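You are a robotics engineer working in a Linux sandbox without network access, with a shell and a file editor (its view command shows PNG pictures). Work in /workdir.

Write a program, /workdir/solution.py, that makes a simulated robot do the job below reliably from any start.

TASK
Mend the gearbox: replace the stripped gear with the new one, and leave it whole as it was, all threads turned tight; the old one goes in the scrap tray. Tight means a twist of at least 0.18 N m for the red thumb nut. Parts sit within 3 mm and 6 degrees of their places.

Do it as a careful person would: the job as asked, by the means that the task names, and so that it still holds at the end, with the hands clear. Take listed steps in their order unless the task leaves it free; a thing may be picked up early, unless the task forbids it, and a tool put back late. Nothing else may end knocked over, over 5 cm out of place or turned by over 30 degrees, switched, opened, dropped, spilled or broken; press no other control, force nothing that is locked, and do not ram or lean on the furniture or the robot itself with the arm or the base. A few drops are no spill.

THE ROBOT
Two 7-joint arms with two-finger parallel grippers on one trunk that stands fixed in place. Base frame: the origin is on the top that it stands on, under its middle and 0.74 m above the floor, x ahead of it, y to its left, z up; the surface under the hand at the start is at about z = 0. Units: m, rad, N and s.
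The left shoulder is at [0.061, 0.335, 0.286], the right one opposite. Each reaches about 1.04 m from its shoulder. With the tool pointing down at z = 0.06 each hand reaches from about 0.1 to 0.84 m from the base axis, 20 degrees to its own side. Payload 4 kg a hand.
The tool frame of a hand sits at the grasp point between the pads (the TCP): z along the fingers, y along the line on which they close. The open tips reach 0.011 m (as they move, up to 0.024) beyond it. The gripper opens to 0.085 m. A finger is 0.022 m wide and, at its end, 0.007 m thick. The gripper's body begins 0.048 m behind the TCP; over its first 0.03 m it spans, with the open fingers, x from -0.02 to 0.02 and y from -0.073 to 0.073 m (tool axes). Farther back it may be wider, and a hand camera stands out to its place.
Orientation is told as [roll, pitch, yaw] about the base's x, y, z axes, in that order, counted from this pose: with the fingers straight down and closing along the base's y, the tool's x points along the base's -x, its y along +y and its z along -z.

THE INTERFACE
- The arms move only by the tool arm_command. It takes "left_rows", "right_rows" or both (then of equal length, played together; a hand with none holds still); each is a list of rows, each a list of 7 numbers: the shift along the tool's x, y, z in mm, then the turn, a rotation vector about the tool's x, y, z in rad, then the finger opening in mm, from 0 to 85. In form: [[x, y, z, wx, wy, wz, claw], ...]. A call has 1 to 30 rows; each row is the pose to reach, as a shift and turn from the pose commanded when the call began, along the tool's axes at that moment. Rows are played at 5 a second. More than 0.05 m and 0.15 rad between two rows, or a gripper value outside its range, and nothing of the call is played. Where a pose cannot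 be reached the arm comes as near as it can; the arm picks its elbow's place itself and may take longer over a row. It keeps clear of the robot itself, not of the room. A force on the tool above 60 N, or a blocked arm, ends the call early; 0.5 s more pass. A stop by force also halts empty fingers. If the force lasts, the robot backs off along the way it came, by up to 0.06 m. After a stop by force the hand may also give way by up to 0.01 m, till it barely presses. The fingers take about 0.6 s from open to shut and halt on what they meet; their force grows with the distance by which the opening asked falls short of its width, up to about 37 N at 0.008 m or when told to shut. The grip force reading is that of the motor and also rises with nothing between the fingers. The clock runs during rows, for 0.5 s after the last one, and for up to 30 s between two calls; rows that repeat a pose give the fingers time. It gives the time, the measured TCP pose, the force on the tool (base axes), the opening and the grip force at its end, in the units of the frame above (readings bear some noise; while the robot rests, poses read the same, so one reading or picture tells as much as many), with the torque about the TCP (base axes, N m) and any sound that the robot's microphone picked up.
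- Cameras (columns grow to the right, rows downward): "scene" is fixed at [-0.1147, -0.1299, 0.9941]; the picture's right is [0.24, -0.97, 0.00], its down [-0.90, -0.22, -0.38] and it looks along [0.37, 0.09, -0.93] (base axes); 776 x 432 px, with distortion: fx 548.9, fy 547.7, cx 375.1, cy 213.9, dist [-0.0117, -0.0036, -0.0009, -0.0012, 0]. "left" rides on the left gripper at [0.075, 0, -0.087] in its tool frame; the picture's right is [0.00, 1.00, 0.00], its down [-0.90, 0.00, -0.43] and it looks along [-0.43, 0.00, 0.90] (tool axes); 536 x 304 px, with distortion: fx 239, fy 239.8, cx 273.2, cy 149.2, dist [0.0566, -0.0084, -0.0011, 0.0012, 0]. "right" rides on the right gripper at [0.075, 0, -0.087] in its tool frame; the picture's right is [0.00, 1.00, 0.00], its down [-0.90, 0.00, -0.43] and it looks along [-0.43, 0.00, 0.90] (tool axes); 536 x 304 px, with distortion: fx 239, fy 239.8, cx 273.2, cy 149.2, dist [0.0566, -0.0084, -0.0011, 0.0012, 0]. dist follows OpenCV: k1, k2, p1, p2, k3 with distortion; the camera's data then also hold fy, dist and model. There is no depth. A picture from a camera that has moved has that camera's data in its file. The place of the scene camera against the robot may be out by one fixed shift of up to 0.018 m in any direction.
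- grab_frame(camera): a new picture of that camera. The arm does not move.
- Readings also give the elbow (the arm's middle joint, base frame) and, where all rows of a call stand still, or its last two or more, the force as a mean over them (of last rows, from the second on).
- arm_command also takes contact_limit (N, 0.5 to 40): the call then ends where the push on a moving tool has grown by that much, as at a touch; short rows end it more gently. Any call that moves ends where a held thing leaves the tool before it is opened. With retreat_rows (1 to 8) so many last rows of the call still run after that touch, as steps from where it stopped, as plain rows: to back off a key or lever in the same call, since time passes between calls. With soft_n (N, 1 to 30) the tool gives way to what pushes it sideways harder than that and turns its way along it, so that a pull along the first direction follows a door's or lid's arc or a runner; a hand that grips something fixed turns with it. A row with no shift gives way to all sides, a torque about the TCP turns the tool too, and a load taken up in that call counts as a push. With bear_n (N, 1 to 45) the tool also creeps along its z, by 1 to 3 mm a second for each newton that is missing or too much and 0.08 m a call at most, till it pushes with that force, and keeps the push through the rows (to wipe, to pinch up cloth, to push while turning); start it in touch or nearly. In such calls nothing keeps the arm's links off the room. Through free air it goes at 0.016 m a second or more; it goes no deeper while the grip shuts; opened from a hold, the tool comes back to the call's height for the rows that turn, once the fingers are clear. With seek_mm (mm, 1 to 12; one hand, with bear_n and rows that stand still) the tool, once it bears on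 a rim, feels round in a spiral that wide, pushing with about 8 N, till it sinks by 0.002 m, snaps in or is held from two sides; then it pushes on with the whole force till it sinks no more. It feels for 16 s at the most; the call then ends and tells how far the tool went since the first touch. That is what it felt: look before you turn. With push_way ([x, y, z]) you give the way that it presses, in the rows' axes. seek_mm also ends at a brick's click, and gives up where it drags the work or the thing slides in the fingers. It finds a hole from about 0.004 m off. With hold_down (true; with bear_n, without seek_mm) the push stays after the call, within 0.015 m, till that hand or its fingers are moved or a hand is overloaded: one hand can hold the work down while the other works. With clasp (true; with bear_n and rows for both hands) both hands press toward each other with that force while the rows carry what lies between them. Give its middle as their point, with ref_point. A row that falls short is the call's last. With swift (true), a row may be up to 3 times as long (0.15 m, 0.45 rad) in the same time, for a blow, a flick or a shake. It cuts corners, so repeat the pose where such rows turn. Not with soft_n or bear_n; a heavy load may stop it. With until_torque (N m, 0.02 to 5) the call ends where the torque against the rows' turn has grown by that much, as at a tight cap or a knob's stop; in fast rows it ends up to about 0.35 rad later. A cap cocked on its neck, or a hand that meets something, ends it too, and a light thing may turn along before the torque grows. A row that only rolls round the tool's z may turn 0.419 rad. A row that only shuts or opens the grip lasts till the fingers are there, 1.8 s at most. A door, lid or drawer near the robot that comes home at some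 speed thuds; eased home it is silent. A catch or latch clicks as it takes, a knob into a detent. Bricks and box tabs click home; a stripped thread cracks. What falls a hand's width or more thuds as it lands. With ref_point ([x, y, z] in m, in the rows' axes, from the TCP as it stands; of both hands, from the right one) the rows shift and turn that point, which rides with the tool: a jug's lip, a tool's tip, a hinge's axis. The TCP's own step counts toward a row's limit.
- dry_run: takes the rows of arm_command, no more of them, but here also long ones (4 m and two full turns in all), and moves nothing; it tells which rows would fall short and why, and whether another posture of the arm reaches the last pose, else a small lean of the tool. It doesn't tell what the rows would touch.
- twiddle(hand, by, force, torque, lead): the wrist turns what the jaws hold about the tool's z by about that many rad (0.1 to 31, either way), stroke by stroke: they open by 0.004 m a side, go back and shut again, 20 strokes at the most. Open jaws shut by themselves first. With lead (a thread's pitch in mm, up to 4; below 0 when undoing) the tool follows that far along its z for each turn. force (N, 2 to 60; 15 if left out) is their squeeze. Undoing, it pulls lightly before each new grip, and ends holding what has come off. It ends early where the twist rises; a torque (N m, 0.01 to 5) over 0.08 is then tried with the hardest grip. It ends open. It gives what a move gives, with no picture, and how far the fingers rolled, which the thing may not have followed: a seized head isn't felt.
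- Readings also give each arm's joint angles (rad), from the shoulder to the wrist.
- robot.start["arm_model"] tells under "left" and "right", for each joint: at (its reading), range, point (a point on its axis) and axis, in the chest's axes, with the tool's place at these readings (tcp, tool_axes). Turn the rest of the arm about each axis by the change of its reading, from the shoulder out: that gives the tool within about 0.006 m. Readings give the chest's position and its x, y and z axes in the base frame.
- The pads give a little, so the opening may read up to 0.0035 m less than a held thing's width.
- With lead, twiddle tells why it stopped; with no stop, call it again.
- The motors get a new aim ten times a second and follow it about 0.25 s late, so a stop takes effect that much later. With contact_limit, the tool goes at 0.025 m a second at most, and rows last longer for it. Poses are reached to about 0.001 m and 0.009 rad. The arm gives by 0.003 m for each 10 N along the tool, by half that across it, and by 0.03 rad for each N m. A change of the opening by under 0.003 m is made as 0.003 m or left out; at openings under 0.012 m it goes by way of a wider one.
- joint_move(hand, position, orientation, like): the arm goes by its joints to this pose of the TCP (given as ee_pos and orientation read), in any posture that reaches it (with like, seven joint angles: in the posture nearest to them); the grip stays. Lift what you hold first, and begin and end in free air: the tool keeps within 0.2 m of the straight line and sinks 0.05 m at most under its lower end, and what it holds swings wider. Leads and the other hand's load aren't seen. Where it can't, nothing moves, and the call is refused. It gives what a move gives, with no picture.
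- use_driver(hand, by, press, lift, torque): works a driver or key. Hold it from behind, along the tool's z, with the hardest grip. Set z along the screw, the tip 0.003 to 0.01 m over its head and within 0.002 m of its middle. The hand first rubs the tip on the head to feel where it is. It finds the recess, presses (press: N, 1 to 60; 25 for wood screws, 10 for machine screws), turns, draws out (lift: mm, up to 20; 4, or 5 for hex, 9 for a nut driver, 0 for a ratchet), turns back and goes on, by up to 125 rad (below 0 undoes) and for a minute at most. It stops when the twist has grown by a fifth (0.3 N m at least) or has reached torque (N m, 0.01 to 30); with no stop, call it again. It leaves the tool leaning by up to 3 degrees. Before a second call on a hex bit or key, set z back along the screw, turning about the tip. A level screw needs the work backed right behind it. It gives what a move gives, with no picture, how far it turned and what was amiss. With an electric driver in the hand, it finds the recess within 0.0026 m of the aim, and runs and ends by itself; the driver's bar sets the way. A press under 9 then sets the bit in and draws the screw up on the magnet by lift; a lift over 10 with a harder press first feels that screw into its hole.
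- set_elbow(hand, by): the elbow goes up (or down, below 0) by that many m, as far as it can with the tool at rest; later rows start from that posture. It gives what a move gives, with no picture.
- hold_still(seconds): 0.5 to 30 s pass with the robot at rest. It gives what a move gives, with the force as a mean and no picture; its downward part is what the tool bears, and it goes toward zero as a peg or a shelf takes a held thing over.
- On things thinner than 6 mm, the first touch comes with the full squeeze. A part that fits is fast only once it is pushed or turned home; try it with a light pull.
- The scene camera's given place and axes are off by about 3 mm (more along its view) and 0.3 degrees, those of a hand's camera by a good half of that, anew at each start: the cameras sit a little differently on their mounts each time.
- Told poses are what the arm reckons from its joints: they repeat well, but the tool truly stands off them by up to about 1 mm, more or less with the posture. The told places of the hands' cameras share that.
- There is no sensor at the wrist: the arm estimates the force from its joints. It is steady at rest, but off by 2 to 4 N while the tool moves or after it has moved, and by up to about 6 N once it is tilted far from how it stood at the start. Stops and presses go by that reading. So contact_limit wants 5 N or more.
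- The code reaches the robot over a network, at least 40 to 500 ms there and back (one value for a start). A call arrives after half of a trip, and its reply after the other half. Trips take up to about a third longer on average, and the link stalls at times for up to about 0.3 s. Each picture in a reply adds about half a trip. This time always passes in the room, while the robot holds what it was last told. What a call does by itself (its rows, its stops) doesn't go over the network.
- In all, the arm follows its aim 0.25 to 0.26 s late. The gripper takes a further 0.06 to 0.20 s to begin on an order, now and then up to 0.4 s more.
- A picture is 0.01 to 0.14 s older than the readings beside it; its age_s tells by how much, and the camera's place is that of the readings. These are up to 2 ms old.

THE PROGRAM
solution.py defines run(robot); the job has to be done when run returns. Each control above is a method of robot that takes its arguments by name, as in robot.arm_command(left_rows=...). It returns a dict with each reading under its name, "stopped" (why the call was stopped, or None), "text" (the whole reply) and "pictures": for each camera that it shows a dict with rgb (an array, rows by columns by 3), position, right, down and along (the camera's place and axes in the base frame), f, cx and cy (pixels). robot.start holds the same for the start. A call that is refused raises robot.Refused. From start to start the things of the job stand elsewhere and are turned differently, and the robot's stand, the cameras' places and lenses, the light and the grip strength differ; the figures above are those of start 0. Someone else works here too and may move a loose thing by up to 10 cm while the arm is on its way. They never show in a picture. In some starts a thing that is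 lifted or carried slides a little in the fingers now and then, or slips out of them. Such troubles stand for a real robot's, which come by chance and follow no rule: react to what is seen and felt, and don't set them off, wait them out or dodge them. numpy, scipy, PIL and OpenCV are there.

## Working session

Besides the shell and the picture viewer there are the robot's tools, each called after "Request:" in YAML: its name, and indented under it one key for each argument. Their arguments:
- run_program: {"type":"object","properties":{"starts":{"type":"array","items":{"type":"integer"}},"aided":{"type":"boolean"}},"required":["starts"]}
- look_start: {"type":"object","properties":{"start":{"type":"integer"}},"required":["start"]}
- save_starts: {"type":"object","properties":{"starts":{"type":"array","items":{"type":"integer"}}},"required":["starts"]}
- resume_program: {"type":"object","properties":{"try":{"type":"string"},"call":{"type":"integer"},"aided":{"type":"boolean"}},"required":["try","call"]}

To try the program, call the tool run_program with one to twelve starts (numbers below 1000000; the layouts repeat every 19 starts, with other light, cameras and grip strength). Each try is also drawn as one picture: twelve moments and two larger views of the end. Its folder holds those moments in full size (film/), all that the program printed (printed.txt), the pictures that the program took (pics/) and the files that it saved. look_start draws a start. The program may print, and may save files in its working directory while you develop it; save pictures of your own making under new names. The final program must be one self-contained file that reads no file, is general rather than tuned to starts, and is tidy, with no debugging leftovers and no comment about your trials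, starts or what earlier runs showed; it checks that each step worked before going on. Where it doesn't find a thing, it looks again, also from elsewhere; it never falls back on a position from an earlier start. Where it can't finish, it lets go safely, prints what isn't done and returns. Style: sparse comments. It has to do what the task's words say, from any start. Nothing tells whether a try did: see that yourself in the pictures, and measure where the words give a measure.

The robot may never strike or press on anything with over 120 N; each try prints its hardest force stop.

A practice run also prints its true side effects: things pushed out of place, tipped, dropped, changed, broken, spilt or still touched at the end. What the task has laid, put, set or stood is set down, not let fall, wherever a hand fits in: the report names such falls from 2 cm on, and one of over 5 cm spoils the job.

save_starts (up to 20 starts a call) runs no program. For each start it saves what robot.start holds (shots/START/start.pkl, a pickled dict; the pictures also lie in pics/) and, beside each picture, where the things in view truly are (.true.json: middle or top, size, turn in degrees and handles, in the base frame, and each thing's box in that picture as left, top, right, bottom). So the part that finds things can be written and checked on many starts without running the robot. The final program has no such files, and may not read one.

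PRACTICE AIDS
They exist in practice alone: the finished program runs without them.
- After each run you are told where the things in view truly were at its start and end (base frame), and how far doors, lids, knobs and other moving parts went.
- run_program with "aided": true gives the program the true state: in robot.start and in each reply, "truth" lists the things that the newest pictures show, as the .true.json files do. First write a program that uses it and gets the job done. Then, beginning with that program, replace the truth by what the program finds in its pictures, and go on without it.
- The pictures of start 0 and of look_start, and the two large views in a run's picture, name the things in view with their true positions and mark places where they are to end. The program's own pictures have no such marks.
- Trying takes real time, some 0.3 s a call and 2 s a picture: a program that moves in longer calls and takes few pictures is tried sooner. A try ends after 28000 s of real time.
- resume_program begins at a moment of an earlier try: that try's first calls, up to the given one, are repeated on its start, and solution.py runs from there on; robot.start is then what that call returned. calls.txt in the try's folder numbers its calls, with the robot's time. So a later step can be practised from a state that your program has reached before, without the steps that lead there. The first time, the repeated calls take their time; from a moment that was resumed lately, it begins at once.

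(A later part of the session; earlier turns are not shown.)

Request:
run_program:
  starts: [0,2,3]
  aided: true

```text
start 0: the program ran to its end; ended at 1224 s after 730 calls; force stops 0; side effects: none; picture: runs/030_start0/film.png
truly, at the start (base frame, m): steel pinion middle [0.19, -0.007, 0.024], turned -77.0 degrees; drive gear middle [0.19, -0.072, 0.024], turned -84.0 degrees; new gear middle [0.112, 0.124, 0.01], turned -161.0 degrees; gearbox cover middle [0.19, -0.045, 0.028], turned -90.0 degrees; red thumb nut middle [0.19, 0.023, 0.05], turned -90.0 degrees; red thumb nut middle [0.19, -0.113, 0.05], turned -90.0 degrees; stripped gear middle [0.19, -0.034, 0.024], turned -90.0 degrees; scrap tray top [0.188, -0.22, 0.004], turned -98.0 degrees; leaflet middle [0.411, -0.157, 0.133], turned -105.0 degrees; leaflet middle [0.524, -0.655, 0.133], turned -90.0 degrees; red card box left lid wing middle [0.292, -0.558, 0.002], turned to 0.0 degrees (shut 90.0, open 0.0); red card box lid flap middle [0.362, -0.655, 0.002], turned to 0.0 degrees (shut 90.0, open 0.0); scrap tray middle [0.188, -0.22, 0.011], turned -98.0 degrees; red card box left back ear middle [0.212, -0.548, 0.002], turned to 0.0 degrees (shut 90.0, open 0.0); red card box lid middle [0.29, -0.655, 0.002], turned to -0.0 degrees (shut 90.0, open 0.0)
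truly, at the end (base frame, m): steel pinion middle [0.19, -0.007, 0.024], turned -77.0 degrees; drive gear middle [0.19, -0.072, 0.024], turned -84.0 degrees; new gear middle [0.112, 0.124, 0.01], turned -161.0 degrees; gearbox cover middle [0.19, -0.045, 0.028], turned -90.0 degrees; red thumb nut middle [0.098, -0.064, 0.008], turned 32.0 degrees; red thumb nut middle [0.19, -0.113, 0.05], turned -90.0 degrees; stripped gear middle [0.19, -0.034, 0.024], turned -90.0 degrees; scrap tray top [0.188, -0.22, 0.004], turned -98.0 degrees; leaflet middle [0.411, -0.157, 0.133], turned -105.0 degrees; red card box back wall middle [0.213, -0.655, 0.002], turned to -0.0 degrees (shut 90.0, open 0.0); red card box right back ear middle [0.212, -0.762, 0.002], turned to 0.0 degrees (shut 90.0, open 0.0); red card box lid middle [0.29, -0.655, 0.002], turned to -0.0 degrees (shut 90.0, open 0.0); red card box right lid wing middle [0.292, -0.752, 0.002], turned to 0.0 degrees (shut 90.0, open 0.0); red card box middle [0.13, -0.655, 0.002], turned -90.0 degrees; red card box right side middle [0.13, -0.762, 0.002], turned to 0.0 degrees (shut 90.0, open 0.0); red card box lid flap middle [0.362, -0.655, 0.002], turned to 0.0 degrees (shut 90.0, open 0.0)
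truly, parts that move: red card box left lid wing turns from 90 (shut) to 0 (open) degrees: 0 at the start, 0 to 0 on the way, 0 at the end; red card box lid flap turns from 90 (shut) to 0 (open) degrees: 0 at the start, 0 to 0 on the way, 0 at the end; red card box left back ear turns from 90 (shut) to 0 (open) degrees: 0 at the start, 0 to 0 on the way, 0 at the end; red card box lid turns from 90 (shut) to 0 (open) degrees: -0 at the start, -0 to -0 on the way, -0 at the end; red card box back wall turns from 90 (shut) to 0 (open) degrees: -0 at the start, -0 to -0 on the way, -0 at the end; red card box right back ear turns from 90 (shut) to 0 (open) degrees: 0 at the start, 0 to 0 on the way, 0 at the end; red card box right lid wing turns from 90 (shut) to 0 (open) degrees: 0 at the start, 0 to 0 on the way, 0 at the end; red card box right side turns from 90 (shut) to 0 (open) degrees: 0 at the start, 0 to 0 on the way, 0 at the end
test drop; trying again
test drop; trying again
the hand did not get where it was sent; trying again
the hand did not get where it was sent; trying again
the hand did not get where it was sent; trying again
the hand did not get where it was sent; trying again
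the hand did not get where it was sent; trying again
the hand did not get where it was sent; trying again
the hand did not get where it was sent; trying again
the hand did not get where it was sent; trying again
the hand did not get where it was sent; trying again
the hand did not get where it was sent; trying again
Stopped: taking the nuts off keeps going wrong. Not done: taking the nuts off, taking the cover off, finding the stripped gear, scrapping the stripped gear, fitting the new gear, putting the cover on, tightening the first nut, tightening the second nut.
elbow y max 0.3471 cpu 151

start 2: the program ran to its end; ended at 2800 s after 1267 calls; force stops 0; side effects: none; picture: runs/030_start2/film.png
truly, at the start (base frame, m): steel pinion middle [0.19, -0.057, 0.024], turned -77.0 degrees; drive gear middle [0.19, -0.122, 0.024], turned -84.0 degrees; new gear middle [0.258, -0.114, 0.01], turned -82.0 degrees; gearbox cover middle [0.19, -0.095, 0.028], turned -90.0 degrees; red thumb nut middle [0.19, -0.027, 0.05], turned -90.0 degrees; red thumb nut middle [0.19, -0.163, 0.05], turned -90.0 degrees; stripped gear middle [0.19, -0.084, 0.024], turned -90.0 degrees; scrap tray top [0.205, -0.268, 0.004], turned -3.0 degrees; leaflet middle [0.425, -0.182, 0.133], turned -100.0 degrees; leaflet middle [0.524, -0.705, 0.133], turned -90.0 degrees; red card box left lid wing middle [0.292, -0.608, 0.002], turned to 0.0 degrees (shut 90.0, open 0.0); gear pack middle [0.207, -0.49, 0.01], turned 7.0 degrees; red card box lid flap middle [0.362, -0.705, 0.002], turned to 0.0 degrees (shut 90.0, open 0.0); red card box left back ear middle [0.212, -0.598, 0.002], turned to 0.0 degrees (shut 90.0, open 0.0); red card box lid middle [0.29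, -0.705, 0.002], turned to -0.0 degrees (shut 90.0, open 0.0); red card box back wall middle [0.213, -0.705, 0.002], turned to -0.0 degrees (shut 90.0, open 0.0)
truly, at the end (base frame, m): steel pinion middle [0.19, -0.057, 0.024], turned -79.0 degrees; drive gear middle [0.19, -0.122, 0.024], turned -39.0 degrees; new gear middle [0.316, -0.052, 0.01], turned -77.0 degrees; gearbox cover middle [0.29, -0.031, 0.025], turned -78.0 degrees; red thumb nut middle [0.1, -0.076, 0.008], turned -119.0 degrees; red thumb nut middle [0.124, -0.143, 0.008], turned -94.0 degrees; stripped gear middle [0.207, -0.272, 0.014], turned -92.0 degrees; scrap tray top [0.205, -0.268, 0.004], turned -3.0 degrees; red card box back wall middle [0.213, -0.705, 0.002], turned to -0.0 degrees (shut 90.0, open 0.0); red card box lid middle [0.29, -0.705, 0.002], turned to -0.0 degrees (shut 90.0, open 0.0); leaflet middle [0.432, -0.184, 0.133], turned -101.0 degrees; red card box middle [0.13, -0.705, 0.002], turned -90.0 degrees; red card box left back ear middle [0.212, -0.598, 0.002], turned to 0.0 degrees (shut 90.0, open 0.0); red card box right back ear middle [0.212, -0.812, 0.002], turned to 0.0 degrees (shut 90.0, open 0.0); red card box left lid wing middle [0.292, -0.608, 0.002], turned to 0.0 degrees (shut 90.0, open 0.0); red card box right lid wing middle [0.292, -0.802, 0.002], turned to 0.0 degrees (shut 90.0, open 0.0)
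truly, parts that move: red card box left lid wing turns from 90 (shut) to 0 (open) degrees: 0 at the start, 0 to 0 on the way, 0 at the end; red card box lid flap turns from 90 (shut) to 0 (open) degrees: 0 at the start, 0 to 0 on the way, 0 at the end; red card box left back ear turns from 90 (shut) to 0 (open) degrees: 0 at the start, 0 to 0 on the way, 0 at the end; red card box lid turns from 90 (shut) to 0 (open) degrees: -0 at the start, -0 to -0 on the way, -0 at the end; red card box back wall turns from 90 (shut) to 0 (open) degrees: -0 at the start, -0 to -0 on the way, -0 at the end; red card box right back ear turns from 90 (shut) to 0 (open) degrees: 0 at the start, 0 to 0 on the way, 0 at the end; red card box right lid wing turns from 90 (shut) to 0 (open) degrees: 0 at the start, 0 to 0 on the way, 0 at the end; red card box left side turns from 90 (shut) to 0 (open) degrees: 0 at the start, 0 to 0 on the way, 0 at the end
test drop; trying again
the first nut slipped out; trying again
test drop; trying again
test drop; trying again
the new gear is not where it was; trying again
the hand did not get where it was sent; trying again
the hand did not get where it was sent; trying again
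the hand did not get where it was sent; trying again
Stopped: the new gear cannot be stood upright. Not done: fitting the new gear, putting the cover on, tightening the first nut, tightening the second nut.
elbow y max 0.359 cpu 325

start 3: the program ran to its end; ended at 786 s after 436 calls; force stops 0; side effects: pressed on wallx+ with the arm or base; picture: runs/030_start3/film.png
truly, at the start (base frame, m): steel pinion middle [0.14, -0.007, 0.024], turned -77.0 degrees; drive gear middle [0.14, -0.072, 0.024], turned -84.0 degrees; new gear middle [0.226, -0.08, 0.01], turned -94.0 degrees; gearbox cover middle [0.14, -0.045, 0.028], turned -90.0 degrees; red thumb nut middle [0.14, 0.023, 0.05], turned -90.0 degrees; red thumb nut middle [0.14, -0.113, 0.05], turned -90.0 degrees; stripped gear middle [0.14, -0.034, 0.024], turned -90.0 degrees; scrap tray top [0.022, -0.186, 0.004], turned -124.0 degrees; leaflet middle [0.474, -0.655, 0.133], turned -90.0 degrees; leaflet middle [0.388, -0.049, 0.133], turned -83.0 degrees; red card box lid flap middle [0.312, -0.655, 0.002], turned to 0.0 degrees (shut 90.0, open 0.0); red card box left lid wing middle [0.242, -0.558, 0.002], turned to 0.0 degrees (shut 90.0, open 0.0); red card box lid middle [0.24, -0.655, 0.002], turned to -0.0 degrees (shut 90.0, open 0.0)
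truly, at the end (base frame, m): steel pinion middle [0.14, -0.007, 0.024], turned -77.0 degrees; drive gear middle [0.14, -0.072, 0.024], turned -84.0 degrees; new gear middle [0.226, -0.08, 0.01], turned -94.0 degrees; gearbox cover middle [0.14, -0.045, 0.028], turned -90.0 degrees; red thumb nut middle [0.142, 0.063, 0.008], turned 23.0 degrees; red thumb nut middle [0.14, -0.113, 0.05], turned -90.0 degrees; stripped gear middle [0.14, -0.034, 0.024], turned -90.0 degrees; scrap tray top [0.022, -0.186, 0.004], turned -124.0 degrees; leaflet middle [0.388, -0.049, 0.133], turned -83.0 degrees; scrap tray middle [0.022, -0.186, 0.011], turned -124.0 degrees; red card box lid middle [0.24, -0.655, 0.002], turned to -0.0 degrees (shut 90.0, open 0.0); red card box right lid wing middle [0.242, -0.752, 0.002], turned to 0.0 degrees (shut 90.0, open 0.0); leaflet middle [0.474, -0.655, 0.133], turned -90.0 degrees; red card box back wall middle [0.163, -0.655, 0.002], turned to -0.0 degrees (shut 90.0, open 0.0); red card box right back ear middle [0.162, -0.762, 0.002], turned to 0.0 degrees (shut 90.0, open 0.0); red card box lid flap middle [0.312, -0.655, 0.002], turned to 0.0 degrees (shut 90.0, open 0.0)
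truly, parts that move: red card box lid flap turns from 90 (shut) to 0 (open) degrees: 0 at the start, 0 to 0 on the way, 0 at the end; red card box left lid wing turns from 90 (shut) to 0 (open) degrees: 0 at the start, 0 to 0 on the way, 0 at the end; red card box lid turns from 90 (shut) to 0 (open) degrees: -0 at the start, -0 to -0 on the way, -0 at the end; red card box right back ear turns from 90 (shut) to 0 (open) degrees: 0 at the start, 0 to 0 on the way, 0 at the end; red card box right side turns from 90 (shut) to 0 (open) degrees: 0 at the start, 0 to 0 on the way, 0 at the end; red card box left side turns from 90 (shut) to 0 (open) degrees: 0 at the start, 0 to 0 on the way, 0 at the end; red card box left front ear turns from 90 (shut) to 0 (open) degrees: -0 at the start, -0 to -0 on the way, -0 at the end; red card box right lid wing turns from 90 (shut) to 0 (open) degrees: 0 at the start, 0 to 0 on the way, 0 at the end
test drop; trying again
the first nut slipped out; trying again
the hand did not get where it was sent; trying again
the hand did not get where it was sent; trying again
the hand did not get where it was sent; trying again
the hand did not get where it was sent; trying again
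the hand did not get where it was sent; trying again
the hand did not get where it was sent; trying again
the hand did not get where it was sent; trying again
the hand did not get where it was sent; trying again
the hand did not get where it was sent; trying again
the hand did not get where it was sent; trying again
Stopped: taking the nuts off keeps going wrong. Not done: taking the nuts off, taking the cover off, finding the stripped gear, scrapping the stripped gear, fitting the new gear, putting the cover on, tightening the first nut, tightening the second nut.
the hand did not get where it was sent; trying again
the hand did not get where it was sent; trying again
the hand did not get where it was sent; trying again
the hand did not get where it was sent; trying again
the hand did not get where it was sent; trying again
the hand did not get where it was sent; trying again
the hand did not get where it was sent; trying again
the hand did not get where it was sent; trying again
the hand did not get where it was sent; trying again
the hand did not get where it was sent; trying again
the hand did not get where it was sent; trying again
the hand did not get where it was sent; trying again
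elbow y max 0.4489 cpu 72
```

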